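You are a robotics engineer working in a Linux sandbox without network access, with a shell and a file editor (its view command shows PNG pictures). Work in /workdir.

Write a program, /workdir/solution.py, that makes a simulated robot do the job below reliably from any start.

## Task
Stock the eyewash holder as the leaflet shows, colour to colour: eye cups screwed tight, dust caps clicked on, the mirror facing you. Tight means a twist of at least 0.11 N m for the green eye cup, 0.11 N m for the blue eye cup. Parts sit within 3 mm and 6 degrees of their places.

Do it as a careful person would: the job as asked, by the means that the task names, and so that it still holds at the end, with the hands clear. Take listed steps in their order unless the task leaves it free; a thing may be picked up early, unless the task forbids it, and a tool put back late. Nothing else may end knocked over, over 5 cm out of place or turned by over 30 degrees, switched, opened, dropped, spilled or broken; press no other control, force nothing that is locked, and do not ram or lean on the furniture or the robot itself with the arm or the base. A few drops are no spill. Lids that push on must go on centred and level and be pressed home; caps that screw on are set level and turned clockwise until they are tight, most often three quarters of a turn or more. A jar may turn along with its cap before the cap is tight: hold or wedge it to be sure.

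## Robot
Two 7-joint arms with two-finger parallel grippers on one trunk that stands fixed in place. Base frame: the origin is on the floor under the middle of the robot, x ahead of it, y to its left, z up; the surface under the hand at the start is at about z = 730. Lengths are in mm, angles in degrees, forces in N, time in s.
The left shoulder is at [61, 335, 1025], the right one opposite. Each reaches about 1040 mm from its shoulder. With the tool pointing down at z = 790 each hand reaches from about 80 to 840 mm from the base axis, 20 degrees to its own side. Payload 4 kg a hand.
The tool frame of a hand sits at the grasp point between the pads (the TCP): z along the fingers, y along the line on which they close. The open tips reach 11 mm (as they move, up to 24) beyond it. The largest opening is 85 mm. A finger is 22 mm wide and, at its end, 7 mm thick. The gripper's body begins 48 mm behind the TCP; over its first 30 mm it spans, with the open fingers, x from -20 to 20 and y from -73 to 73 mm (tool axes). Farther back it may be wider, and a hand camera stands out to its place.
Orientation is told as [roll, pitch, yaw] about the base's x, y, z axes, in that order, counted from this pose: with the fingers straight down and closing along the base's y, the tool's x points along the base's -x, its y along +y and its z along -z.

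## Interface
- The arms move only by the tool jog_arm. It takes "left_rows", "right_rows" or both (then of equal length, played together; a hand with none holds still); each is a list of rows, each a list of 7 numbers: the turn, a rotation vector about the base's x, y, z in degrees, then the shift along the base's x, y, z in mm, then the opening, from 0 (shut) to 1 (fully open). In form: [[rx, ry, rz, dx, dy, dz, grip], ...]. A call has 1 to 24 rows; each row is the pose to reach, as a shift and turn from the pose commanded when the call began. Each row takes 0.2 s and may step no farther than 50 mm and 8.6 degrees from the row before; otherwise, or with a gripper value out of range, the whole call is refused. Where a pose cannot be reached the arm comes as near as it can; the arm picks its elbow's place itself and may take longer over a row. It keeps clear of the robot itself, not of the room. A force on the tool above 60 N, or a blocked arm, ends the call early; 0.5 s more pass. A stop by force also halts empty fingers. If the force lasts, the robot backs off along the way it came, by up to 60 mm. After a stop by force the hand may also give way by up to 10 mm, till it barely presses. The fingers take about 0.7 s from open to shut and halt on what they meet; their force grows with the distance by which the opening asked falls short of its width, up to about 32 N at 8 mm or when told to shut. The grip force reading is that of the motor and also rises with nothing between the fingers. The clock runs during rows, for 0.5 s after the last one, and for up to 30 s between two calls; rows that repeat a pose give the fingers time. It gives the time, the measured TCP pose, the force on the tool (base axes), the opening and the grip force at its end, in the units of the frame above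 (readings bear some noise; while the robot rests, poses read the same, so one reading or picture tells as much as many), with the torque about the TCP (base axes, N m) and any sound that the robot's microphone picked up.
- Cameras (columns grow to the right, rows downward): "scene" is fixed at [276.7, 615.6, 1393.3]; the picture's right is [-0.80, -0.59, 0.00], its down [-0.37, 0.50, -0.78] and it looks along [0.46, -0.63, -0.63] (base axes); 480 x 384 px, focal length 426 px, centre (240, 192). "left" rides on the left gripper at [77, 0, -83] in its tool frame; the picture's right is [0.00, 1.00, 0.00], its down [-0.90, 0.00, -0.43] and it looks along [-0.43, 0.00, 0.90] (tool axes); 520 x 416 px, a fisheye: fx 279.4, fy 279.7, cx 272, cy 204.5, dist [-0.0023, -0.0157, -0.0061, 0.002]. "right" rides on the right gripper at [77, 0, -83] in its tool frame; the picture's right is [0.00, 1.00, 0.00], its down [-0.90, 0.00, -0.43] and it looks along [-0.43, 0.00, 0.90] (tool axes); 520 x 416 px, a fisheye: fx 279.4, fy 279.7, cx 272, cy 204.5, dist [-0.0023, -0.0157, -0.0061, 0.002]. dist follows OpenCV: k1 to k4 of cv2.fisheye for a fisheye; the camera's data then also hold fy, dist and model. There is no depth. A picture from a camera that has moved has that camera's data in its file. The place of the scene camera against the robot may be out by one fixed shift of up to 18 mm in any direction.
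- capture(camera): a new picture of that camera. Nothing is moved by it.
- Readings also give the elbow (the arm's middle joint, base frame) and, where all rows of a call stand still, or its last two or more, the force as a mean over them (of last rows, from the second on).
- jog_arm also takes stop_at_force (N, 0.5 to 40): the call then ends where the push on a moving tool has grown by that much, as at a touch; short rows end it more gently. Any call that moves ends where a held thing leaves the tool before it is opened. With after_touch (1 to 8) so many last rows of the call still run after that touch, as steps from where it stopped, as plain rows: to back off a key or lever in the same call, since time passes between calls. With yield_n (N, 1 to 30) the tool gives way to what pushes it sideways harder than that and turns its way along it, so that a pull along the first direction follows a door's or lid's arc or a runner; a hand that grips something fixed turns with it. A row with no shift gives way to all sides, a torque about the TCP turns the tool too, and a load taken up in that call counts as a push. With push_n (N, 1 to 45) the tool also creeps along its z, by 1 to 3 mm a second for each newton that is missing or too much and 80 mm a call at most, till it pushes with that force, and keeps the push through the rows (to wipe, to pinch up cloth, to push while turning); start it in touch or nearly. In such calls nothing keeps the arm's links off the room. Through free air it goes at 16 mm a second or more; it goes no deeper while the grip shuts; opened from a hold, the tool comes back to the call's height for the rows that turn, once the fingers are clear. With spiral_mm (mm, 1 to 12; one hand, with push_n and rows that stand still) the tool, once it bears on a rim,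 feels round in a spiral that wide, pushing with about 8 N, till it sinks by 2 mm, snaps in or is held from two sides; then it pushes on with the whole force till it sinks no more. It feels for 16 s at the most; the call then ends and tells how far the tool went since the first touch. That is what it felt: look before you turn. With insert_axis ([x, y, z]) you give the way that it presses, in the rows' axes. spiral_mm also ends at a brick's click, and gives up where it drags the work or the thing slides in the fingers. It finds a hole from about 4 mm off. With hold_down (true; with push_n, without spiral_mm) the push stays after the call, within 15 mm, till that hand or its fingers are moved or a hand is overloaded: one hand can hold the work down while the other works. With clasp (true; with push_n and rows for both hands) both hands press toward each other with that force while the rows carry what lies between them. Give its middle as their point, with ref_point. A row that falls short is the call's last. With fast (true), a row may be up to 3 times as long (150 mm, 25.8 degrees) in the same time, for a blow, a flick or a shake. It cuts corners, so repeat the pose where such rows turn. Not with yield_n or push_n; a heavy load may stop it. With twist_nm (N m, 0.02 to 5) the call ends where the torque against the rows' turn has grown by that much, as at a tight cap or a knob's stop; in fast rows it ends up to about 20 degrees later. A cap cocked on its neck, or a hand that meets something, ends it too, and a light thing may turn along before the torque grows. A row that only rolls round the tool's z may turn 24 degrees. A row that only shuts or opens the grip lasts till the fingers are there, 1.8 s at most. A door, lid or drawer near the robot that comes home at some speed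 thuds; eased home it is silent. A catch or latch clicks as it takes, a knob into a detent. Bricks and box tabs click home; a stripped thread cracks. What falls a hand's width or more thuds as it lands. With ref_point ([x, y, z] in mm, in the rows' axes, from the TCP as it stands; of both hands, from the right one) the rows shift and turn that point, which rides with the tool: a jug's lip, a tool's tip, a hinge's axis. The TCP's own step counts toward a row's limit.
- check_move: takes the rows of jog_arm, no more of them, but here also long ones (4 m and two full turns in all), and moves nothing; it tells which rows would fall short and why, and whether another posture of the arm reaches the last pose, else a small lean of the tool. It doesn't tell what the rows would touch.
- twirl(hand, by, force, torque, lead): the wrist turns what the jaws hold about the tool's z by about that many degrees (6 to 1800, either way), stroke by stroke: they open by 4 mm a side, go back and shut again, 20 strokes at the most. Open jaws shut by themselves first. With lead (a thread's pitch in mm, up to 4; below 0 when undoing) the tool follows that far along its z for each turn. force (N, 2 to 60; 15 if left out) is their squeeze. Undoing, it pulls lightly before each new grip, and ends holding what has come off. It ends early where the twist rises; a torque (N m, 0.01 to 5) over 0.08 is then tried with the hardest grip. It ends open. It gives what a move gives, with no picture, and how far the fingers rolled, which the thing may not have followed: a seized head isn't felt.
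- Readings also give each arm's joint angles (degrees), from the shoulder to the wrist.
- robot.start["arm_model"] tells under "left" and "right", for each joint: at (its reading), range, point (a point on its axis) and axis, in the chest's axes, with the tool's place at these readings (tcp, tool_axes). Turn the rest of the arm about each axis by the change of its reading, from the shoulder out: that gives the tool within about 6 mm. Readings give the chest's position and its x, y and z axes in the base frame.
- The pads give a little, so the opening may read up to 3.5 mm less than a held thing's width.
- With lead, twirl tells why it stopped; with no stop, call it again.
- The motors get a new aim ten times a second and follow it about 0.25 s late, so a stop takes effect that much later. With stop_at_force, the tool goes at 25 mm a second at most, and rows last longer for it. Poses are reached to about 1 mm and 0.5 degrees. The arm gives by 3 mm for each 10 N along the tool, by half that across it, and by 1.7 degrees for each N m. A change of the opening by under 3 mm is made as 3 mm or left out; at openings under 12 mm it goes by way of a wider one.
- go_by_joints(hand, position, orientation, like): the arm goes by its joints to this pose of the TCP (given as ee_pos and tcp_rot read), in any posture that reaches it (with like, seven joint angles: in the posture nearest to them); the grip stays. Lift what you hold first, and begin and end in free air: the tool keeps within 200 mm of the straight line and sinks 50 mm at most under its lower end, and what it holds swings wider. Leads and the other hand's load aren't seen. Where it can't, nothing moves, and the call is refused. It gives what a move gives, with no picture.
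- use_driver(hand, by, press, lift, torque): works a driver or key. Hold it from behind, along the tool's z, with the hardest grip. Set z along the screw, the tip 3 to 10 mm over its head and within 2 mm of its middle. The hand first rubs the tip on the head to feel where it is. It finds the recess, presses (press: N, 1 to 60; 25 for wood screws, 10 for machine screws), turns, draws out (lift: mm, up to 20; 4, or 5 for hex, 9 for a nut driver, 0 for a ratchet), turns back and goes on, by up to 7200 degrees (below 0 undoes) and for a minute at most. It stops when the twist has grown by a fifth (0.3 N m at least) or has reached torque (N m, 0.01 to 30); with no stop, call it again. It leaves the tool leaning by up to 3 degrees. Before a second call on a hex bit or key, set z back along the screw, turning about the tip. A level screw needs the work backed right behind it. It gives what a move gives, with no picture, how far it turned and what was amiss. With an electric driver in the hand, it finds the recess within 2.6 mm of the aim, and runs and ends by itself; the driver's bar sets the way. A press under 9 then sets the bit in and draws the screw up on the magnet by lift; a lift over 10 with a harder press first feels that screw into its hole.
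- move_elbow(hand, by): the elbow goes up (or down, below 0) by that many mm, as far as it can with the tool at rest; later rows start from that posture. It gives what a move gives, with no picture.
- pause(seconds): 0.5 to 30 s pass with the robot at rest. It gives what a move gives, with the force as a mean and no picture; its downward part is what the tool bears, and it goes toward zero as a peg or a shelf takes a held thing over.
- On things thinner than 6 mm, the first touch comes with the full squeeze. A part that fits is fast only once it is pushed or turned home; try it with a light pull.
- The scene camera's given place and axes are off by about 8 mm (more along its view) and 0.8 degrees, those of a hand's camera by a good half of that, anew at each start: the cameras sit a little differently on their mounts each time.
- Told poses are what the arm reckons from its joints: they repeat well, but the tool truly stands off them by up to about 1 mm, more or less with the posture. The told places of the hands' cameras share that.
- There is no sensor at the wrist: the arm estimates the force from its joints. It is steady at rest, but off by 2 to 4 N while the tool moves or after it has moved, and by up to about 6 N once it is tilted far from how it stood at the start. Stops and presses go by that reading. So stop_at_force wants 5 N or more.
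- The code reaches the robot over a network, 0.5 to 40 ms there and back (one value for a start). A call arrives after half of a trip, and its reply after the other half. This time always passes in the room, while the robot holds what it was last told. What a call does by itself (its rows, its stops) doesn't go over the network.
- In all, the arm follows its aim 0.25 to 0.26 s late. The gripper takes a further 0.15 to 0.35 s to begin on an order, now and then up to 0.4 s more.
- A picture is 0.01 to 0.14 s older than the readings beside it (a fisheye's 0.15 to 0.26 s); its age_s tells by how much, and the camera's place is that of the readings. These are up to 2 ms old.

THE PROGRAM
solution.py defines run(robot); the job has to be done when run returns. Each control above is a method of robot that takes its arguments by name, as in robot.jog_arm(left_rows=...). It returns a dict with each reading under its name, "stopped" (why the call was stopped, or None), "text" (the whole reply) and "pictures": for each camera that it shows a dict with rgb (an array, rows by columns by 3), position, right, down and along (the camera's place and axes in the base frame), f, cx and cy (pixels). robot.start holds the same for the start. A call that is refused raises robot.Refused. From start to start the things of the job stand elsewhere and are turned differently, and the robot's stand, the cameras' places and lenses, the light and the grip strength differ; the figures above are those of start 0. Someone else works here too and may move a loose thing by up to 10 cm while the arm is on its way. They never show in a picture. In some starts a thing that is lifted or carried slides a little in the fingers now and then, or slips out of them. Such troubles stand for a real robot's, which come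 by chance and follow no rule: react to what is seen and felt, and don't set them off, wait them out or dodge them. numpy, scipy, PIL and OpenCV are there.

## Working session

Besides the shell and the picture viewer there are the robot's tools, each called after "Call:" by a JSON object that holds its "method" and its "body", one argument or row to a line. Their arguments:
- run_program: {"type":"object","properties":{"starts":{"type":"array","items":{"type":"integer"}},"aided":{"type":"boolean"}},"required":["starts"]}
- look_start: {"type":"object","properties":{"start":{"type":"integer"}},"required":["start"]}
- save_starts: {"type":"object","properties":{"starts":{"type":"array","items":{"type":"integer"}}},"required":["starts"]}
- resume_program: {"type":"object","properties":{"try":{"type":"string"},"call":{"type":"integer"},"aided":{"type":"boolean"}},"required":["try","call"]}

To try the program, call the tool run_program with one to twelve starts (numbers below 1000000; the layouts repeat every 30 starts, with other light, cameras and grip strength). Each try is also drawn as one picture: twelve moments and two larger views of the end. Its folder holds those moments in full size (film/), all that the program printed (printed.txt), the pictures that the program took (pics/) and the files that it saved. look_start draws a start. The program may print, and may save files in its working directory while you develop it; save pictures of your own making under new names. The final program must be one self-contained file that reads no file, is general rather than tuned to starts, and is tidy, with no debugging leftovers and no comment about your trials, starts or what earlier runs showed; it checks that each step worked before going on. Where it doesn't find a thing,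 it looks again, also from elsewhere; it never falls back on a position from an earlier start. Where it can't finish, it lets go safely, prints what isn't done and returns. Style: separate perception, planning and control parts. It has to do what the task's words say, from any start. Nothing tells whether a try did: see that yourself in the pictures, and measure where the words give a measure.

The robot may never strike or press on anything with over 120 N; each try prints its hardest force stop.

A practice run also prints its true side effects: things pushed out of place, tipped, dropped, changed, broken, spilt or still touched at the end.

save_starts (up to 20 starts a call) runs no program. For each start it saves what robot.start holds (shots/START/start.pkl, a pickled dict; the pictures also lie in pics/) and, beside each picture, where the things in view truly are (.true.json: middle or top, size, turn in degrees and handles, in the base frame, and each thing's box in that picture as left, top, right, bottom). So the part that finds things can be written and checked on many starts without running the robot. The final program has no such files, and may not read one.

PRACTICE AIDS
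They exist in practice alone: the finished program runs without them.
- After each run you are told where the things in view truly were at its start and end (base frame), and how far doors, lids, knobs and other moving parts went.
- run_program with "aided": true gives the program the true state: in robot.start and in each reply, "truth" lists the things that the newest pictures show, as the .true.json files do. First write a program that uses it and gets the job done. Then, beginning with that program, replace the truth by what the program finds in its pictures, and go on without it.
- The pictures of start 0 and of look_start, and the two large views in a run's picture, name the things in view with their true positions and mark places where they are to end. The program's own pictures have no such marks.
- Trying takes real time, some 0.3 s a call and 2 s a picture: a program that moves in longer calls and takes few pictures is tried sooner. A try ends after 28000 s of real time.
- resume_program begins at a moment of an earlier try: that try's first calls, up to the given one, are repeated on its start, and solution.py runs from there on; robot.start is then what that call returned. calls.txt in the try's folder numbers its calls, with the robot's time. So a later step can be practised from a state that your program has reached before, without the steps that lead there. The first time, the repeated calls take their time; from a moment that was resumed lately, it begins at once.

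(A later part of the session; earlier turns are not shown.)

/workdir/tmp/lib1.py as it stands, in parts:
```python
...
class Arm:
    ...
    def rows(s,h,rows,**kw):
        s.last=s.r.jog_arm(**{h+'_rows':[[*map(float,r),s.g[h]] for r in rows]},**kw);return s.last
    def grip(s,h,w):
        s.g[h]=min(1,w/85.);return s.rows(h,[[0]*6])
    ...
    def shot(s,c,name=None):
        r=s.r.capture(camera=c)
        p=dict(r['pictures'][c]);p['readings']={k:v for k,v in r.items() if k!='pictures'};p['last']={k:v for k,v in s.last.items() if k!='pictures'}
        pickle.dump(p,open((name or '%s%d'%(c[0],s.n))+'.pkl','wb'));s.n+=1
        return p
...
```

```bash
cd /workdir; D=$(ls -d runs/*/ | tail -1); cut -c1-230 $D/printed.txt
```

```text
 78.2 [400.5, -200.3, 950.0] [0.0, -29.9, 10.1] F [0.2, 0.1, -1.4] T [0.09, -0.3, 0.13] w 69.9 0.0 q [-42.0, 3.8, -71.4, 135.1, 41.1, 19.4, 125.4] None {}
 81.3 [553.0, 78.9, 846.3] [-0.1, -58.2, 24.7] F [0.1, 2.2, -3.4] T [-0.04, -0.65, -0.02] w 69.9 0.0 q [20.5, 57.7, -43.5, 116.2, 140.5, 64.5, 43.2] None {}
   >> ["right joints allow a turn about the tool's z of: [300.0, -210.0]"]
 82.2 [608.9, 102.8, 810.3] [-0.2, -58.3, 25.4] F [0.2, 2.6, -1.3] T [-0.27, -0.48, -0.03] w 69.9 0.0 q [20.3, 63.8, -40.1, 105.1, 144.7, 57.9, 46.3] None {}
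   >> ["right joints allow a turn about the tool's z of: [300.0, -200.0]"]
 84.0 [608.2, 103.4, 811.1] [0.5, -58.1, 25.2] F [-2.2, 4.4, -3.7] T [0.05, -0.75, -0.23] w 49.9 25.3 q [19.9, 63.6, -40.3, 105.3, 145.1, 57.2, 46.3] None {}
   >> ["right joints allow a turn about the tool's z of: [300.0, -200.0]"]
a 86.6 [607.9, 102.5, 899.0] 9.7 [0.3, -1.2, -0.4] [-0.3, -0.11, -0.05] | [0.4, -58.0, 24.9] [-3.1, 4.1, -3.3] [-0.14, -0.69, -0.12] None []
regrip 93.3 [608.6, 102.8, 899.9] -109.9 [1.0, -0.2, 0.6] [-0.1, 0.08, -0.03] | [0.5, -58.0, 24.7] [-3.8, 4.2, -3.0] [0.0, -0.67, -0.23] None []
b 97.8 [608.0, 102.1, 898.9] 89.7 [2.2, -0.7, 4.0] [-0.24, -0.01, -0.01] | [0.2, -57.9, 25.1] [-2.9, 5.1, -3.5] [-0.22, -0.77, -0.28] None []
regrip 104.4 [608.2, 102.6, 898.2] -70.1 [2.8, 0.3, 1.4] [-0.4, 0.36, 0.08] | [0.7, -57.9, 24.6] [-2.6, 4.0, -4.0] [0.1, -0.7, -0.31] None []
248 105.5 [608.4, 102.7, 898.1] -78.2 [0.7, 0.6, 1.6] [-0.23, 0.26, -0.21] | [0.7, -57.9, 24.6] [-2.1, 4.3, -3.9] [0.05, -0.63, -0.33] None []
256 106.6 [608.5, 102.7, 898.1] -86.2 [0.3, 1.4, 1.2] [-0.26, 0.13, 0.12] | [0.7, -57.9, 24.6] [-2.4, 4.1, -3.9] [0.06, -0.62, -0.32] None []
264 107.7 [608.5, 102.7, 898.0] -93.9 [1.0, 0.3, 0.8] [-0.33, -0.05, 0.09] | [0.6, -57.9, 24.6] [-2.1, 4.3, -4.1] [0.05, -0.55, -0.28] None []
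272 108.8 [608.4, 102.9, 898.0] -102.1 [1.2, -1.4, 1.0] [-0.16, 0.11, -0.15] | [0.4, -57.9, 24.8] [-2.4, 4.6, -3.9] [-0.12, -0.56, -0.37] None []
280 109.9 [608.4, 102.7, 898.1] -109.9 [0.9, -0.1, 1.1] [-0.15, -0.03, 0.12] | [0.6, -57.9, 24.7] [-2.5, 4.7, -3.9] [-0.11, -0.55, -0.36] None []
288 111.0 [608.4, 102.9, 898.0] -117.8 [1.6, -2.1, 0.0] [-0.11, 0.0, 0.19] | [0.4, -57.9, 24.8] [-2.8, 5.0, -4.2] [0.09, -0.63, -0.33] None []
296 112.1 [608.2, 102.9, 898.0] -126.1 [2.7, -0.8, 1.4] [-0.2, 0.29, 0.19] | [0.3, -58.0, 24.9] [-3.4, 4.6, -4.2] [0.1, -0.84, -0.2] None []
304 113.2 [608.6, 102.7, 897.9] -134.2 [2.5, 0.2, 1.7] [-0.42, 0.1, -0.04] | [0.5, -57.9, 24.8] [-2.6, 4.1, -3.5] [0.04, -0.64, -0.26] None []
312 114.3 [608.6, 102.5, 897.8] -142.3 [2.9, -0.5, 2.7] [-0.33, 0.17, 0.12] | [0.5, -57.9, 24.7] [-2.6, 4.1, -3.6] [0.02, -0.57, -0.18] None []
320 115.6 [608.5, 102.6, 897.8] -150.3 [3.0, 0.7, 3.4] [-0.51, 0.27, 0.05] | [0.4, -57.9, 24.8] [-2.7, 4.4, -2.9] [-0.02, -0.56, -0.08] None []
328 116.7 [608.3, 102.5, 897.7] -158.1 [3.1, -0.6, 1.9] [-0.34, 0.29, -0.15] | [0.4, -58.0, 24.9] [-3.2, 5.1, -3.4] [-0.17, -0.65, -0.08] None []
336 117.8 [608.5, 102.4, 897.6] -166.1 [2.8, 0.0, 1.3] [-0.42, -0.18, 0.1] | [0.4, -58.0, 24.8] [-2.8, 4.6, -3.7] [-0.1, -0.65, 0.0] None []
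344 118.9 [608.2, 102.5, 897.6] -174.2 [2.8, 0.2, 1.9] [-0.36, -0.06, 0.0] | [0.2, -58.0, 25.0] [-2.5, 4.8, -3.7] [-0.1, -0.78, 0.0] None []
352 120.0 [608.8, 102.3, 897.3] 177.9 [2.4, 0.4, 3.4] [-0.5, 0.04, 0.0] | [0.4, -58.0, 24.8] [-2.4, 4.2, -3.7] [-0.03, -0.71, -0.02] None []
360 121.1 [608.5, 102.4, 897.3] 170.2 [2.2, 0.0, 2.5] [-0.2, 0.18, -0.08] | [0.3, -58.0, 25.0] [-2.7, 4.7, -3.8] [-0.1, -0.7, -0.18] None []
368 122.2 [608.5, 102.4, 897.2] 161.9 [2.2, -0.3, 2.2] [-0.22, -0.06, -0.11] | [0.2, -58.0, 25.0] [-2.7, 4.5, -4.2] [-0.01, -0.8, -0.18] None []
376 123.3 [607.9, 102.3, 897.2] 153.9 [3.3, -0.5, 3.0] [-0.47, -0.04, 0.12] | [0.1, -58.0, 25.1] [-3.7, 4.8, -4.0] [-0.01, -0.78, -0.16] None []
384 124.4 [607.9, 102.0, 897.1] 146.0 [3.0, -0.2, 3.6] [-0.37, 0.25, 0.03] | [0.3, -58.0, 25.0] [-2.2, 4.1, -3.8] [-0.15, -0.72, -0.12] None []
392 125.5 [608.0, 102.2, 897.0] 137.9 [2.1, -1.6, 1.7] [-0.23, 0.08, -0.14] | [0.1, -57.9, 25.1] [-2.8, 4.0, -4.2] [-0.07, -0.72, -0.07] None []
400 126.7 [607.7, 102.1, 897.0] 129.7 [0.8, -0.3, 2.5] [-0.3, -0.16, 0.06] | [0.1, -57.9, 25.2] [-2.1, 3.5, -3.7] [-0.18, -0.65, -0.03] None []
408 127.8 [608.2, 101.9, 896.9] 122.2 [2.1, 0.2, 3.5] [-0.39, 0.16, 0.01] | [0.4, -57.8, 24.9] [-1.8, 4.8, -4.4] [-0.21, -0.72, -0.14] None []
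416 128.9 [607.9, 102.2, 896.8] 113.8 [2.2, -0.8, 3.3] [-0.3, 0.07, 0.07] | [0.1, -57.8, 25.2] [-2.3, 5.0, -4.6] [-0.28, -0.84, -0.11] None []
424 130.0 [607.8, 102.1, 896.8] 106.0 [0.6, -0.6, 3.6] [-0.26, 0.14, -0.07] | [0.1, -57.8, 25.1] [-1.7, 4.9, -3.9] [-0.27, -0.85, -0.09] None []
432 131.1 [607.8, 102.0, 896.7] 97.7 [1.5, -0.4, 2.6] [-0.38, 0.24, 0.18] | [0.2, -57.9, 25.1] [-1.5, 4.2, -3.7] [-0.09, -0.62, -0.13] None []
440 132.2 [608.0, 102.0, 896.7] 89.8 [3.1, -0.4, 2.9] [-0.36, 0.27, -0.02] | [0.2, -57.8, 25.1] [-2.1, 4.8, -3.9] [-0.14, -0.77, -0.11] None []
448 133.3 [608.1, 102.0, 896.7] 81.7 [2.5, -1.1, 3.0] [-0.14, 0.16, -0.16] | [0.2, -57.8, 25.0] [-2.1, 5.8, -4.2] [-0.18, -0.6, -0.19] None []
456 134.4 [608.3, 101.8, 896.5] 74.0 [1.4, 0.0, 3.5] [-0.43, 0.02, 0.04] | [0.4, -57.8, 24.8] [-1.9, 5.6, -3.7] [-0.27, -0.63, -0.02] None []
464 135.5 [608.5, 101.7, 896.4] 65.9 [1.6, -1.1, 2.6] [-0.37, 0.11, -0.04] | [0.6, -57.7, 24.7] [-1.3, 5.2, -4.1] [-0.15, -0.53, 0.0] None []
```

```bash
cd /workdir; ls; ls tmp runs; cat tmp/lib1.py; echo ------; diff <(cat tmp/lib1.py) solution.py
```

```text
pics
runs
shots
solution.py
start0
tmp
runs:
002_start1
004_start0
005_start19
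006_start0
008_start259
009_start259
010_start259
011_start259

tmp:
M259.npy
a.png
b.png
cal0.py
cal1.py
kin.py
lib0.py
lib1.py
m.py
mont.py
o.py
scenes0.png
scenes1.png
scenes2.png
vis0.py
import numpy as np, cv2, pickle, math
from scipy.spatial.transform import Rotation as Rot
DOWN=np.diag([-1.,1,-1])
def Rz(a): return Rot.from_euler('z',a,degrees=True).as_matrix()
def Ry(a): return Rot.from_euler('y',a,degrees=True).as_matrix()
def Rx(a): return Rot.from_euler('x',a,degrees=True).as_matrix()
def rpy2R(r): return Rot.from_euler('xyz',r,degrees=True).as_matrix()@DOWN
def R2rpy(R): return Rot.from_matrix(R@DOWN).as_euler('xyz',degrees=True)
def wrap(a): return (a+180)%360-180
def ik(h,p,R,sw):
    s=1 if h=='left' else -1
    S=np.array([60,330*s,1025.]);W=p-309.5*R[:,2];d=W-S;L=np.linalg.norm(d);a,b=420.8,314.4
    if L>a+b-1: return None
    u=d/L;up=np.array([0,0,1.])-u[2]*u;up/=np.linalg.norm(up);out=np.cross(up,u)*s
    al=(a*a-b*b+L*L)/(2*L);E=S+u*al+math.sqrt(a*a-al*al)*(math.cos(math.radians(sw))*up+math.sin(math.radians(sw))*out)
    z=(E-S)/a;f=(W-E)/b;y=np.cross(z,f);y/=np.linalg.norm(y)
    R3=np.c_[np.cross(y,z),y,z];q123=Rot.from_matrix(R3).as_euler('ZYZ',degrees=True);q4=math.degrees(math.acos(z@f))
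    q567=Rot.from_matrix((R3@Ry(q4)).T@R@np.diag([-1,-1,1.])).as_euler('ZYZ',degrees=True)
    return np.r_[q123,q4,q567]*np.array([-s,1,s,1,s,1,s])
class Arm:
    def __init__(s,robot):
        s.r=robot; s.last=robot.start; s.n=0
        s.g={h:min(1,robot.start[h+'_grip_width']/85.) for h in('left','right')}
    def pose(s,h):
        return np.array(s.last[h+'_ee_pos'],float), rpy2R(s.last[h+'_tcp_rot'])
    def say(s,h,tag=''):
        r=s.last;print(tag,r['time'],r[h+'_ee_pos'],r[h+'_tcp_rot'],'F',r[h+'_force'],'T',r[h+'_wrist_torque'],'w',r[h+'_grip_width'],r[h+'_grip_force'],'q',r[h+'_joint angles'],r['stopped'],{k:v for k,v in r.items() if 'sound' in k or 'heard' in k})
    def move(s,h,p,R=None,g=None,step=45,astep=8,turn=None,**kw):
        if g is not None: s.g[h]=g
        p0,Ra=s.pose(h)
        Rb=Ra if R is None else R
        rv=Rot.from_matrix(Rb@Ra.T).as_rotvec(degrees=True)
        if turn is not None: rv=np.array([0,0,turn],float)
        d=np.array(p,float)-p0
        n=max(1,math.ceil(np.linalg.norm(d)/step),math.ceil(np.linalg.norm(rv)/astep))
        for k in range(0,n,24):
            rows=[[*map(float,rv*(i+1)/n),*map(float,d*(i+1)/n),s.g[h]] for i in range(min(24,n-k))]
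            s.last=s.r.jog_arm(**{h+'_rows':rows},**kw)
            if s.last['stopped']: print('stopped',s.last['stopped']);break
        return s.last
    def rows(s,h,rows,**kw):
        s.last=s.r.jog_arm(**{h+'_rows':[[*map(float,r),s.g[h]] for r in rows]},**kw);return s.last
    def grip(s,h,w):
        s.g[h]=min(1,w/85.);return s.rows(h,[[0]*6])
    def go(s,h,p,R,sw=20):
        q=ik(h,np.array(p,float),R,sw)
        s.last=s.r.go_by_joints(hand=h,position=[float(x) for x in p],orientation=[float(x) for x in R2rpy(R)],like=[float(x) for x in q])
        print('go like',q.round(0));s.say(h)
    def shot(s,c,name=None):
        r=s.r.capture(camera=c)
        p=dict(r['pictures'][c]);p['readings']={k:v for k,v in r.items() if k!='pictures'};p['last']={k:v for k,v in s.last.items() if k!='pictures'}
        pickle.dump(p,open((name or '%s%d'%(c[0],s.n))+'.pkl','wb'));s.n+=1
        return p
    def truth(s,name):
        return [t for t in s.r.start['truth'] if name in t['name']]
import time
HP=np.array([590.2,-8.9,730]);HR=Rz(-90.52)
def H(x,y,z): return HP+HR@[x,y,z]
def fine(a,h,p,R,tol=0.35):
    a.move(h,p,R)
    for i in range(4):
        a.rows(h,[[0]*6])
        p0,R0=a.pose(h)
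        if np.linalg.norm((p0-p)[:2])<tol: break
        a.move(h,p,R)
    a.say(h,'fine %d'%i)
def note(a):
    t=a.last['text'].split('\n');print('   >>',[l for l in t if not l.startswith(('left_','right_','chest','time'))])
------
68a69,84
> def run(robot):
>     a=Arm(robot);h='left';a.g[h]=0;o='right'
>     w=H(-112,17,8+72);R=Rz(25)@Ry(-58)@DOWN
>     a.move(o,[400,-200,950],Rz(10)@Ry(-30)@DOWN,g=70/85);a.say(o)
>     a.move(o,w-R[:,2]*70,R);a.say(o);note(a)
>     a.move(o,w,R);a.say(o);note(a)
>     a.grip(o,0);a.say(o);note(a);a.shot(o);a.shot('scene');a.shot(h)
>     def show(tag):
>         r=a.last;print(tag,r['time'],r['left_ee_pos'],r['left_tcp_rot'][2],r['left_force'],r['left_wrist_torque'],'|',r['right_tcp_rot'],r['right_force'],r['right_wrist_torque'],r['stopped'],[l for l in r['text'].split('\n') if not l.startswith(('left','right','chest','time'))])
>     a.rows(h,[[0,0,-8*(i+1),0,0,0] for i in range(10)]);show('a')
>     a.grip(h,46);a.rows(h,[[0,0,20*(i+1),0,0,0] for i in range(12)]);a.grip(h,0);show('regrip')
>     a.rows(h,[[0,0,-8*(i+1),0,0,-1.5*(i+1)/20] for i in range(20)]);show('b')
>     a.grip(h,46);a.rows(h,[[0,0,20*(i+1),0,0,0] for i in range(10)]);a.grip(h,0);show('regrip')
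>     for k in range(28):
>         a.rows(h,[[0,0,-4*(i+1),0,0,-0.03*(i+1)] for i in range(2)]+[[0,0,-8,0,0,-.06]]);show(240+8*(k+1))
>     a.shot(o)
```

```bash
cd /workdir; cat tmp/vis0.py; echo -----; cat tmp/cal1.py; echo -----; cat tmp/o.py; echo ----; cat tmp/m.py; tail -n 40 runs/011_start259/printed.txt; tail -n 30 runs/011_start259/calls.txt | cut -c1-200
```

```text
import numpy as np, cv2, pickle
from scipy.spatial.transform import Rotation as Rot
from scipy.optimize import least_squares
from scipy.ndimage import map_coordinates
class V:
    def __init__(s,f,mount=np.zeros(6)):
        p=pickle.load(open(f,'rb'));s.p=p;s.rgb=p['rgb'].astype(np.float32);s.name=f
        s.C0=np.array(p['position']);R=np.c_[p['right'],p['down'],p['along']];u,_,v=np.linalg.svd(R);s.R0=u@v
        s.m=mount
    def pose(s,m=None):
        m=s.m if m is None else m
        return s.C0+s.R0@m[:3], s.R0@Rot.from_rotvec(m[3:],degrees=True).as_matrix()
    def proj(s,P,m=None):
        C,R=s.pose(m);X=(P-C)@R;r=np.hypot(X[...,0],X[...,1])+1e-9;t=np.arctan2(r,X[...,2]);k=s.p['dist'];t2=t*t
        d=t*(1+t2*(k[0]+t2*(k[1]+t2*(k[2]+t2*k[3]))))/r
        return np.stack([s.p['f']*d*X[...,0]+s.p['cx'],s.p['fy']*d*X[...,1]+s.p['cy']],-1)
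    def ray(s,uv):
        uv=np.array(uv,float);x=(uv[...,0]-s.p['cx'])/s.p['f'];y=(uv[...,1]-s.p['cy'])/s.p['fy'];d=np.hypot(x,y)+1e-9;t=d.copy();k=s.p['dist']
        for _ in range(8):
            t2=t*t;t=d/(1+t2*(k[0]+t2*(k[1]+t2*(k[2]+t2*k[3]))))
        C,R=s.pose();return np.stack([np.sin(t)*x/d,np.sin(t)*y/d,np.cos(t)],-1)@R.T
    def plane(s,o,u,v,nu,nv):
        I,J=np.meshgrid(np.arange(nu),np.arange(nv));P=np.array(o)+I[...,None]*np.array(u)+J[...,None]*np.array(v)
        uv=s.proj(P).astype(np.float32);return cv2.remap(s.rgb,uv[...,0],uv[...,1],cv2.INTER_CUBIC)
def edges(ch,uv,n,w,sign=-1):
    t=np.arange(-w-1,w+1.01,0.25);Q=uv[:,None]+t[None,:,None]*n[:,None]
    pr=map_coordinates(ch,[Q[...,1],Q[...,0]],order=3,mode='nearest',prefilter=False)
    g=(pr[:,4:]-pr[:,:-4]);g=np.abs(g) if sign==0 else g*sign;tt=t[2:-2]
    i=np.clip(g[:,1:-1].argmax(1)+1,1,len(tt)-2);k=np.arange(len(uv));a,b,c=g[k,i-1],g[k,i],g[k,i+1]
    off=tt[i]+0.25*np.clip((a-c)/(2*(a-2*b+c)-1e-9),-1,1)
    return off,b*((i>1)&(i<len(tt)-2))
-----
import sys;sys.path.insert(0,'tmp')
from vis0 import *
np.set_printoptions(suppress=True,precision=2,linewidth=200)
D='runs/008_start259/'
vs=[V(D+'l%d.pkl'%i) for i in range(14)]+[V(D+'r%d.pkl'%i) for i in range(25,30)]
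hand=[0]*14+[1]*5
th=np.linspace(0,2*np.pi,32,endpoint=False)
names='x y yaw pitch rowgap z1 z0 ro ri'.split()
def geom(g):
    a=np.radians(g[2]);X=np.array([np.cos(a),np.sin(a),0]);Y=np.array([-np.sin(a),np.cos(a),0])
    return [np.array([g[0],g[1],0])+X*g[3]*(i-1.5)-Y*g[4]*j for j in(0,1) for i in range(4)]
def pts(g,C):
    out=[];nr=[]
    for c in geom(g):
        d=np.c_[np.cos(th),np.sin(th),0*th]
        f=(d[:,:2]@(C-c)[:2]-g[7])>0
        out.append(c+d*g[7]+np.outer(np.where(f,g[6],g[5]),[0,0,1]));nr.append(d)
        f=(d[:,:2]@(C-c)[:2]-g[8])>0
        out.append(c+d*g[8]+np.outer(np.where(f,g[5],g[6]),[0,0,1]));nr.append(-d)
    return np.vstack(out),np.vstack(nr)
g=np.array([584,-9,-91,36,40,760,757,13.5,10.]);M=np.zeros((2,6))
use=np.ones(16*32,bool)
for w in (9,6,4,2.5,2,2):
    obs=[]
    for v,h in zip(vs,hand):
        v.m=M[h];C=v.pose()[0];P,N=pts(g,C);uv=v.proj(P);T=np.cross([0,0,1],N);t=v.proj(P+T*.1)-uv;n=np.c_[t[:,1],-t[:,0]];n/=np.linalg.norm(n,axis=1)[:,None]
        n*=np.sign(((v.proj(P+N*.1)-uv)*n).sum(1))[:,None]
        off,s=edges(v.rgb[...,0],uv,n,w)
        inner=np.tile(np.repeat([False,True],32),8);far=inner&(((C-P)[:,:2]*N[:,:2]).sum(1)>0)
        ok=(s>15)&(uv>5).all(1)&(uv<[515,410]).all(1)&~far
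        obs.append((ok,uv+n*off[:,None],n,C))
    def res(x,sep=False):
        r=[]
        for v,h,(ok,q,n,C) in zip(vs,hand,obs):
            r.append(((v.proj(pts(x[:9],C)[0],x[9+6*h:15+6*h])-q)*n).sum(1)[ok])
        return r if sep else np.concatenate(r)
    s=least_squares(res,np.r_[g,M.ravel()],loss='soft_l1',f_scale=0.3);g=s.x[:9];M=s.x[9:].reshape(2,6)
    print(w,dict(zip(names,g.round(2).tolist())),M,np.median(np.abs(s.fun)))
print([round(float(np.median(np.abs(r))),2) for r in res(s.x,True)])
# per view offset
for k,(v,h,(ok,q,n,C)) in enumerate(zip(vs,hand,obs)):
    P=pts(g,C)[0]
    f=least_squares(lambda x:((v.proj(P+x,M[h])-q)*n).sum(1)[ok],np.zeros(3),loss='soft_l1',f_scale=0.3)
    print(k,ok.sum(),f.x,np.median(np.abs(f.fun)).round(2))
np.save('tmp/M259.npy',M)
-----
import sys;sys.path.insert(0,'tmp')
from vis0 import *
D='runs/008_start259/';M=np.load('tmp/M259.npy')
def L(i): return V(D+'l%d.pkl'%i,M[0])
def Rr(i): return V(D+'r%d.pkl'%i,M[1])
def frame(x,y,yaw):
    a=np.radians(yaw);return np.array([x,y,730.]),np.array([np.cos(a),np.sin(a),0]),np.array([-np.sin(a),np.cos(a),0]),np.array([0,0,1.])
def ortho(v,F,ax,level,u0,u1,v0,v1,s=8,gam=.55,grid=10,gain=1):
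    O,X,Y,Z=F
    U,W,N={'z':(X,Y,Z),'y':(X,Z,Y),'x':(Y,Z,X)}[ax]
    im=np.clip(gain*v.plane(O+N*level+U*u0+W*v1,U/s,-W/s,int((u1-u0)*s),int((v1-v0)*s)),0,255)
    im=np.ascontiguousarray((255*(im/255)**gam).astype(np.uint8)[:,:,::-1])
    for u in range(-300,300,grid):
        for w in range(-300,300,grid):
            if u0<=u<=u1 and v0<=w<=v1:
                cv2.drawMarker(im,(int((u-u0)*s),int((v1-w)*s)),(0,0,255),cv2.MARKER_CROSS,5)
        if u0<=u<=u1: cv2.putText(im,str(u),(int((u-u0)*s)-8,im.shape[0]-3),0,.4,(0,255,255))
        if v0<=u<=v1: cv2.putText(im,str(u),(0,int((v1-u)*s)+4),0,.4,(0,255,255))
    cv2.putText(im,v.name[-7:-4]+' %s=%g'%(ax,level),(30,14),0,.5,(255,255,255))
    return im
def save(ims,cols,f='tmp/a.png'):
    H=max(i.shape[0] for i in ims);W=max(i.shape[1] for i in ims)
    ims=[np.pad(i,((0,H-i.shape[0]+4),(0,W-i.shape[1]+4),(0,0))) for i in ims]
    while len(ims)%cols: ims.append(ims[0]*0)
    cv2.imwrite(f,np.vstack([np.hstack(ims[i:i+cols]) for i in range(0,len(ims),cols)]))
HF=frame(590.2,-8.9,-90.52)
----
import sys,cv2,numpy as np,pickle
# usage: m.py out scale cols flip files...
out,sc,cols,flip=sys.argv[1],float(sys.argv[2]),int(sys.argv[3]),int(sys.argv[4])
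ims=[]
for f in sys.argv[5:]:
    im=pickle.load(open(f,'rb'))['rgb'][:,:,::-1] if f.endswith('pkl') else cv2.imread(f)
    if flip&1: im=im[::-1,::-1]
    if flip&2: im=(255*(im/255.)**0.6).astype(np.uint8)
    im=cv2.resize(np.ascontiguousarray(im),(int(520*sc),int(416*sc)),interpolation=cv2.INTER_CUBIC)
    cv2.putText(im,f.split('/')[-1],(5,15),0,0.5,(0,255,255),1)
    ims.append(im)
while len(ims)%cols: ims.append(ims[0]*0)
cv2.imwrite(out,np.vstack([np.hstack(ims[i:i+cols]) for i in range(0,len(ims),cols)]))
 78.2 [400.5, -200.3, 950.0] [0.0, -29.9, 10.1] F [0.2, 0.1, -1.4] T [0.09, -0.3, 0.13] w 69.9 0.0 q [-42.0, 3.8, -71.4, 135.1, 41.1, 19.4, 125.4] None {}
 81.3 [553.0, 78.9, 846.3] [-0.1, -58.2, 24.7] F [0.1, 2.2, -3.4] T [-0.04, -0.65, -0.02] w 69.9 0.0 q [20.5, 57.7, -43.5, 116.2, 140.5, 64.5, 43.2] None {}
   >> ["right joints allow a turn about the tool's z of: [300.0, -210.0]"]
 82.2 [608.9, 102.8, 810.3] [-0.2, -58.3, 25.4] F [0.2, 2.6, -1.3] T [-0.27, -0.48, -0.03] w 69.9 0.0 q [20.3, 63.8, -40.1, 105.1, 144.7, 57.9, 46.3] None {}
   >> ["right joints allow a turn about the tool's z of: [300.0, -200.0]"]
 84.0 [608.2, 103.4, 811.1] [0.5, -58.1, 25.2] F [-2.2, 4.4, -3.7] T [0.05, -0.75, -0.23] w 49.9 25.3 q [19.9, 63.6, -40.3, 105.3, 145.1, 57.2, 46.3] None {}
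   >> ["right joints allow a turn about the tool's z of: [300.0, -200.0]"]
a 86.6 [607.9, 102.5, 899.0] 9.7 [0.3, -1.2, -0.4] [-0.3, -0.11, -0.05] | [0.4, -58.0, 24.9] [-3.1, 4.1, -3.3] [-0.14, -0.69, -0.12] None []
regrip 93.3 [608.6, 102.8, 899.9] -109.9 [1.0, -0.2, 0.6] [-0.1, 0.08, -0.03] | [0.5, -58.0, 24.7] [-3.8, 4.2, -3.0] [0.0, -0.67, -0.23] None []
b 97.8 [608.0, 102.1, 898.9] 89.7 [2.2, -0.7, 4.0] [-0.24, -0.01, -0.01] | [0.2, -57.9, 25.1] [-2.9, 5.1, -3.5] [-0.22, -0.77, -0.28] None []
regrip 104.4 [608.2, 102.6, 898.2] -70.1 [2.8, 0.3, 1.4] [-0.4, 0.36, 0.08] | [0.7, -57.9, 24.6] [-2.6, 4.0, -4.0] [0.1, -0.7, -0.31] None []
248 105.5 [608.4, 102.7, 898.1] -78.2 [0.7, 0.6, 1.6] [-0.23, 0.26, -0.21] | [0.7, -57.9, 24.6] [-2.1, 4.3, -3.9] [0.05, -0.63, -0.33] None []
256 106.6 [608.5, 102.7, 898.1] -86.2 [0.3, 1.4, 1.2] [-0.26, 0.13, 0.12] | [0.7, -57.9, 24.6] [-2.4, 4.1, -3.9] [0.06, -0.62, -0.32] None []
264 107.7 [608.5, 102.7, 898.0] -93.9 [1.0, 0.3, 0.8] [-0.33, -0.05, 0.09] | [0.6, -57.9, 24.6] [-2.1, 4.3, -4.1] [0.05, -0.55, -0.28] None []
272 108.8 [608.4, 102.9, 898.0] -102.1 [1.2, -1.4, 1.0] [-0.16, 0.11, -0.15] | [0.4, -57.9, 24.8] [-2.4, 4.6, -3.9] [-0.12, -0.56, -0.37] None []
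280 109.9 [608.4, 102.7, 898.1] -109.9 [0.9, -0.1, 1.1] [-0.15, -0.03, 0.12] | [0.6, -57.9, 24.7] [-2.5, 4.7, -3.9] [-0.11, -0.55, -0.36] None []
288 111.0 [608.4, 102.9, 898.0] -117.8 [1.6, -2.1, 0.0] [-0.11, 0.0, 0.19] | [0.4, -57.9, 24.8] [-2.8, 5.0, -4.2] [0.09, -0.63, -0.33] None []
296 112.1 [608.2, 102.9, 898.0] -126.1 [2.7, -0.8, 1.4] [-0.2, 0.29, 0.19] | [0.3, -58.0, 24.9] [-3.4, 4.6, -4.2] [0.1, -0.84, -0.2] None []
304 113.2 [608.6, 102.7, 897.9] -134.2 [2.5, 0.2, 1.7] [-0.42, 0.1, -0.04] | [0.5, -57.9, 24.8] [-2.6, 4.1, -3.5] [0.04, -0.64, -0.26] None []
312 114.3 [608.6, 102.5, 897.8] -142.3 [2.9, -0.5, 2.7] [-0.33, 0.17, 0.12] | [0.5, -57.9, 24.7] [-2.6, 4.1, -3.6] [0.02, -0.57, -0.18] None []
320 115.6 [608.5, 102.6, 897.8] -150.3 [3.0, 0.7, 3.4] [-0.51, 0.27, 0.05] | [0.4, -57.9, 24.8] [-2.7, 4.4, -2.9] [-0.02, -0.56, -0.08] None []
328 116.7 [608.3, 102.5, 897.7] -158.1 [3.1, -0.6, 1.9] [-0.34, 0.29, -0.15] | [0.4, -58.0, 24.9] [-3.2, 5.1, -3.4] [-0.17, -0.65, -0.08] None []
336 117.8 [608.5, 102.4, 897.6] -166.1 [2.8, 0.0, 1.3] [-0.42, -0.18, 0.1] | [0.4, -58.0, 24.8] [-2.8, 4.6, -3.7] [-0.1, -0.65, 0.0] None []
344 118.9 [608.2, 102.5, 897.6] -174.2 [2.8, 0.2, 1.9] [-0.36, -0.06, 0.0] | [0.2, -58.0, 25.0] [-2.5, 4.8, -3.7] [-0.1, -0.78, 0.0] None []
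352 120.0 [608.8, 102.3, 897.3] 177.9 [2.4, 0.4, 3.4] [-0.5, 0.04, 0.0] | [0.4, -58.0, 24.8] [-2.4, 4.2, -3.7] [-0.03, -0.71, -0.02] None []
360 121.1 [608.5, 102.4, 897.3] 170.2 [2.2, 0.0, 2.5] [-0.2, 0.18, -0.08] | [0.3, -58.0, 25.0] [-2.7, 4.7, -3.8] [-0.1, -0.7, -0.18] None []
368 122.2 [608.5, 102.4, 897.2] 161.9 [2.2, -0.3, 2.2] [-0.22, -0.06, -0.11] | [0.2, -58.0, 25.0] [-2.7, 4.5, -4.2] [-0.01, -0.8, -0.18] None []
376 123.3 [607.9, 102.3, 897.2] 153.9 [3.3, -0.5, 3.0] [-0.47, -0.04, 0.12] | [0.1, -58.0, 25.1] [-3.7, 4.8, -4.0] [-0.01, -0.78, -0.16] None []
384 124.4 [607.9, 102.0, 897.1] 146.0 [3.0, -0.2, 3.6] [-0.37, 0.25, 0.03] | [0.3, -58.0, 25.0] [-2.2, 4.1, -3.8] [-0.15, -0.72, -0.12] None []
392 125.5 [608.0, 102.2, 897.0] 137.9 [2.1, -1.6, 1.7] [-0.23, 0.08, -0.14] | [0.1, -57.9, 25.1] [-2.8, 4.0, -4.2] [-0.07, -0.72, -0.07] None []
400 126.7 [607.7, 102.1, 897.0] 129.7 [0.8, -0.3, 2.5] [-0.3, -0.16, 0.06] | [0.1, -57.9, 25.2] [-2.1, 3.5, -3.7] [-0.18, -0.65, -0.03] None []
408 127.8 [608.2, 101.9, 896.9] 122.2 [2.1, 0.2, 3.5] [-0.39, 0.16, 0.01] | [0.4, -57.8, 24.9] [-1.8, 4.8, -4.4] [-0.21, -0.72, -0.14] None []
416 128.9 [607.9, 102.2, 896.8] 113.8 [2.2, -0.8, 3.3] [-0.3, 0.07, 0.07] | [0.1, -57.8, 25.2] [-2.3, 5.0, -4.6] [-0.28, -0.84, -0.11] None []
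424 130.0 [607.8, 102.1, 896.8] 106.0 [0.6, -0.6, 3.6] [-0.26, 0.14, -0.07] | [0.1, -57.8, 25.1] [-1.7, 4.9, -3.9] [-0.27, -0.85, -0.09] None []
432 131.1 [607.8, 102.0, 896.7] 97.7 [1.5, -0.4, 2.6] [-0.38, 0.24, 0.18] | [0.2, -57.9, 25.1] [-1.5, 4.2, -3.7] [-0.09, -0.62, -0.13] None []
440 132.2 [608.0, 102.0, 896.7] 89.8 [3.1, -0.4, 2.9] [-0.36, 0.27, -0.02] | [0.2, -57.8, 25.1] [-2.1, 4.8, -3.9] [-0.14, -0.77, -0.11] None []
448 133.3 [608.1, 102.0, 896.7] 81.7 [2.5, -1.1, 3.0] [-0.14, 0.16, -0.16] | [0.2, -57.8, 25.0] [-2.1, 5.8, -4.2] [-0.18, -0.6, -0.19] None []
456 134.4 [608.3, 101.8, 896.5] 74.0 [1.4, 0.0, 3.5] [-0.43, 0.02, 0.04] | [0.4, -57.8, 24.8] [-1.9, 5.6, -3.7] [-0.27, -0.63, -0.02] None []
464 135.5 [608.5, 101.7, 896.4] 65.9 [1.6, -1.1, 2.6] [-0.37, 0.11, -0.04] | [0.6, -57.7, 24.7] [-1.3, 5.2, -4.1] [-0.15, -0.53, 0.0] None []
86 104.4 s jog_arm
87 105.5 s jog_arm
88 106.6 s jog_arm
89 107.7 s jog_arm
90 108.8 s jog_arm
91 109.9 s jog_arm
92 111.0 s jog_arm
93 112.1 s jog_arm
94 113.2 s jog_arm
95 114.3 s jog_arm
96 115.6 s jog_arm
97 116.7 s jog_arm
98 117.8 s jog_arm
99 118.9 s jog_arm
100 120.0 s jog_arm
101 121.1 s jog_arm
102 122.2 s jog_arm
103 123.3 s jog_arm
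104 124.4 s jog_arm
105 125.5 s jog_arm
106 126.7 s jog_arm
107 127.8 s jog_arm
108 128.9 s jog_arm
109 130.0 s jog_arm
110 131.1 s jog_arm
111 132.2 s jog_arm
112 133.3 s jog_arm
113 134.4 s jog_arm
114 135.5 s jog_arm
115 135.6 s capture
```

View /workdir/start0/pics/000_scene.png

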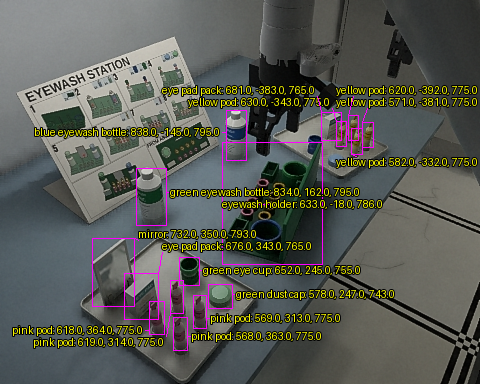

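```bash
cd /workdir; ls runs/011_start259 runs/011_start259/*/ | head -60; head -30 runs/011_start259/calls.txt; ls shots/0 shots/0/pics; cat shots/0/pics/000_scene.true.json | head -c 2500
```

```text
runs/011_start259:
calls.txt
film
film.png
l2.pkl
pics
printed.txt
r0.pkl
r3.pkl
s1.pkl
solution.py

runs/011_start259/film/:
00_75s.png
01_81s.png
02_84s.png
03_92s.png
04_98s.png
05_104s.png
06_104s.png
07_110s.png
08_117s.png
09_123s.png
10_130s.png
11_136s.png

runs/011_start259/pics/:
092_right.json
092_right.png
093_scene.json
093_scene.png
094_left.json
094_left.png
138_right.json
138_right.png
1 1.9 s go_by_joints
2 4.6 s jog_arm
3 6.3 s jog_arm
4 7.3 s jog_arm
5 9.1 s jog_arm
6 10.4 s jog_arm
7 12.3 s jog_arm
8 13.4 s jog_arm
9 14.2 s jog_arm
10 14.9 s jog_arm
11 15.6 s jog_arm
12 16.3 s jog_arm
13 17.0 s jog_arm
14 17.7 s jog_arm
15 18.4 s jog_arm
16 19.1 s jog_arm
17 19.1 s capture
18 20.1 s jog_arm
19 21.0 s jog_arm
20 21.9 s jog_arm
21 23.5 s jog_arm
22 24.4 s jog_arm
23 26.4 s jog_arm
24 27.3 s jog_arm
25 27.3 s capture
26 29.6 s jog_arm
27 31.9 s jog_arm
28 32.8 s jog_arm
29 33.7 s jog_arm
30 35.5 s jog_arm
shots/0:
pics
start.pkl

shots/0/pics:
000_left.json
000_left.png
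000_left.true.json
000_right.json
000_right.png
000_right.true.json
000_scene.json
000_scene.png
000_scene.true.json
{"time_s": 0.0, "things": [{"name": "eyewash holder", "centre": [633.0, -18.0, 786.0], "size": [300.0, 132.0, 112.0], "yaw": 106.0, "tilt": 0, "foot_top_z": [730.0, 842.0], "box": [222, 142, 322, 264]}, {"name": "green eyewash bottle", "centre": [834.0, 162.0, 795.0], "size": [52.0, 52.0, 130.0], "yaw": 68.0, "tilt": 0, "foot_top_z": [730.0, 860.0], "box": [136, 168, 166, 225]}, {"name": "pink pod", "centre": [569.0, 313.0, 775.0], "size": [18.0, 18.0, 82.0], "yaw": -89.0, "tilt": 0, "foot_top_z": [734.0, 816.0], "box": [193, 295, 206, 328]}, {"name": "pink pod", "centre": [568.0, 363.0, 775.0], "size": [18.0, 18.0, 82.0], "yaw": -89.0, "tilt": 0, "foot_top_z": [734.0, 816.0], "box": [173, 317, 187, 350]}, {"name": "pink pod", "centre": [619.0, 314.0, 775.0], "size": [18.0, 18.0, 82.0], "yaw": -89.0, "tilt": 0, "foot_top_z": [734.0, 816.0], "box": [170, 280, 183, 313]}, {"name": "pink pod", "centre": [618.0, 364.0, 775.0], "size": [18.0, 18.0, 82.0], "yaw": -89.0, "tilt": 0, "foot_top_z": [734.0, 816.0], "box": [149, 301, 164, 334]}, {"name": "eye pad pack", "centre": [676.0, 343.0, 765.0], "size": [48.0, 22.0, 62.0], "yaw": -89.0, "tilt": 0, "foot_top_z": [734.0, 796.0], "box": [124, 273, 158, 319]}, {"name": "blue eyewash bottle", "centre": [838.0, -145.0, 795.0], "size": [52.0, 52.0, 130.0], "yaw": -111.0, "tilt": 0, "foot_top_z": [730.0, 860.0], "box": [226, 110, 246, 160]}, {"name": "yellow pod", "centre": [582.0, -332.0, 775.0], "size": [18.0, 18.0, 82.0], "yaw": -102.0, "tilt": 0, "foot_top_z": [734.0, 816.0], "box": [351, 128, 362, 154]}, {"name": "yellow pod", "centre": [571.0, -381.0, 775.0], "size": [18.0, 18.0, 82.0], "yaw": -102.0, "tilt": 0,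 "foot_top_z": [734.0, 816.0], "box": [362, 122, 373, 147]}, {"name": "yellow pod", "centre": [630.0, -343.0, 775.0], "size": [18.0, 18.0, 82.0], "yaw": -102.0, "tilt": 0, "foot_top_z": [734.0, 816.0], "box": [336, 121, 346, 146]}, {"name": "yellow pod", "centre": [620.0, -392.0, 775.0], "size": [18.0, 18.0, 82.0], "yaw": -102.0, "tilt": 0, "foot_top_z": [734.0, 816.0], "box": [348, 115, 358, 140]}, {"name": "eye pad pack", "centre": [681.0, -383.0, 765.0], "size": [48.0, 22.0, 62.0], "yaw": -102.0, "tilt": 0, "foot_top_z": [734.0, 796.0], "box": [321, 112, 341, 140]}, {"name": "mirror", "centre": [732.0, 350.0, 793.0], "size": [70.0, 6.0, 118.0], "yaw": -89.0, "tilt": 2, "foot_top_z": [734.0, 852.0], "box": [92, 238, 134, 306]}, {"name": "green eye cup", "centre": [652.0, 245.0, 755.0], "size": [36.0, 36.
```

```bash
cd /workdir; cat tmp/lib1.py > solution.py; cat >> solution.py <<'EOF'
def run(robot):
    a=Arm(robot);h='left';a.g[h]=0;o='right';a.g[o]=0
    a.rows(h,[[0]*6])
    def show(tag):
        r=a.last;print(tag,r['time'],r['left_ee_pos'],r['left_tcp_rot'][2],r['left_force'],r['left_wrist_torque'],r['left_grip_width'],'|',r['right_tcp_rot'],r['right_force'],r['right_wrist_torque'],r['stopped'],[l for l in r['text'].split('\n') if not l.startswith(('left','right','chest','time'))])
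    show('s')
    a.grip(h,46);a.rows(h,[[0,0,20*(i+1),0,0,0] for i in range(11)]);show('open');a.grip(h,0);show('regrip')
    for k in range(16):
        a.rows(h,[[0,0,-5*(i+1),0,0,-0.04*(i+1)] for i in range(3)]+[[0,0,-15,0,0,-.12]]);show(464+15*(k+1))
        if k%4==3: a.shot(o)
    a.grip(h,46);a.rows(h,[[0,0,20*(i+1),0,0,0] for i in range(12)]);show('open');a.grip(h,0);show('regrip')
    for k in range(16):
        a.rows(h,[[0,0,-5*(i+1),0,0,-0.04*(i+1)] for i in range(3)]+[[0,0,-15,0,0,-.12]]);show(704+15*(k+1))
        if k%4==3: a.shot(o)
EOF
```

```text
(no output)
```

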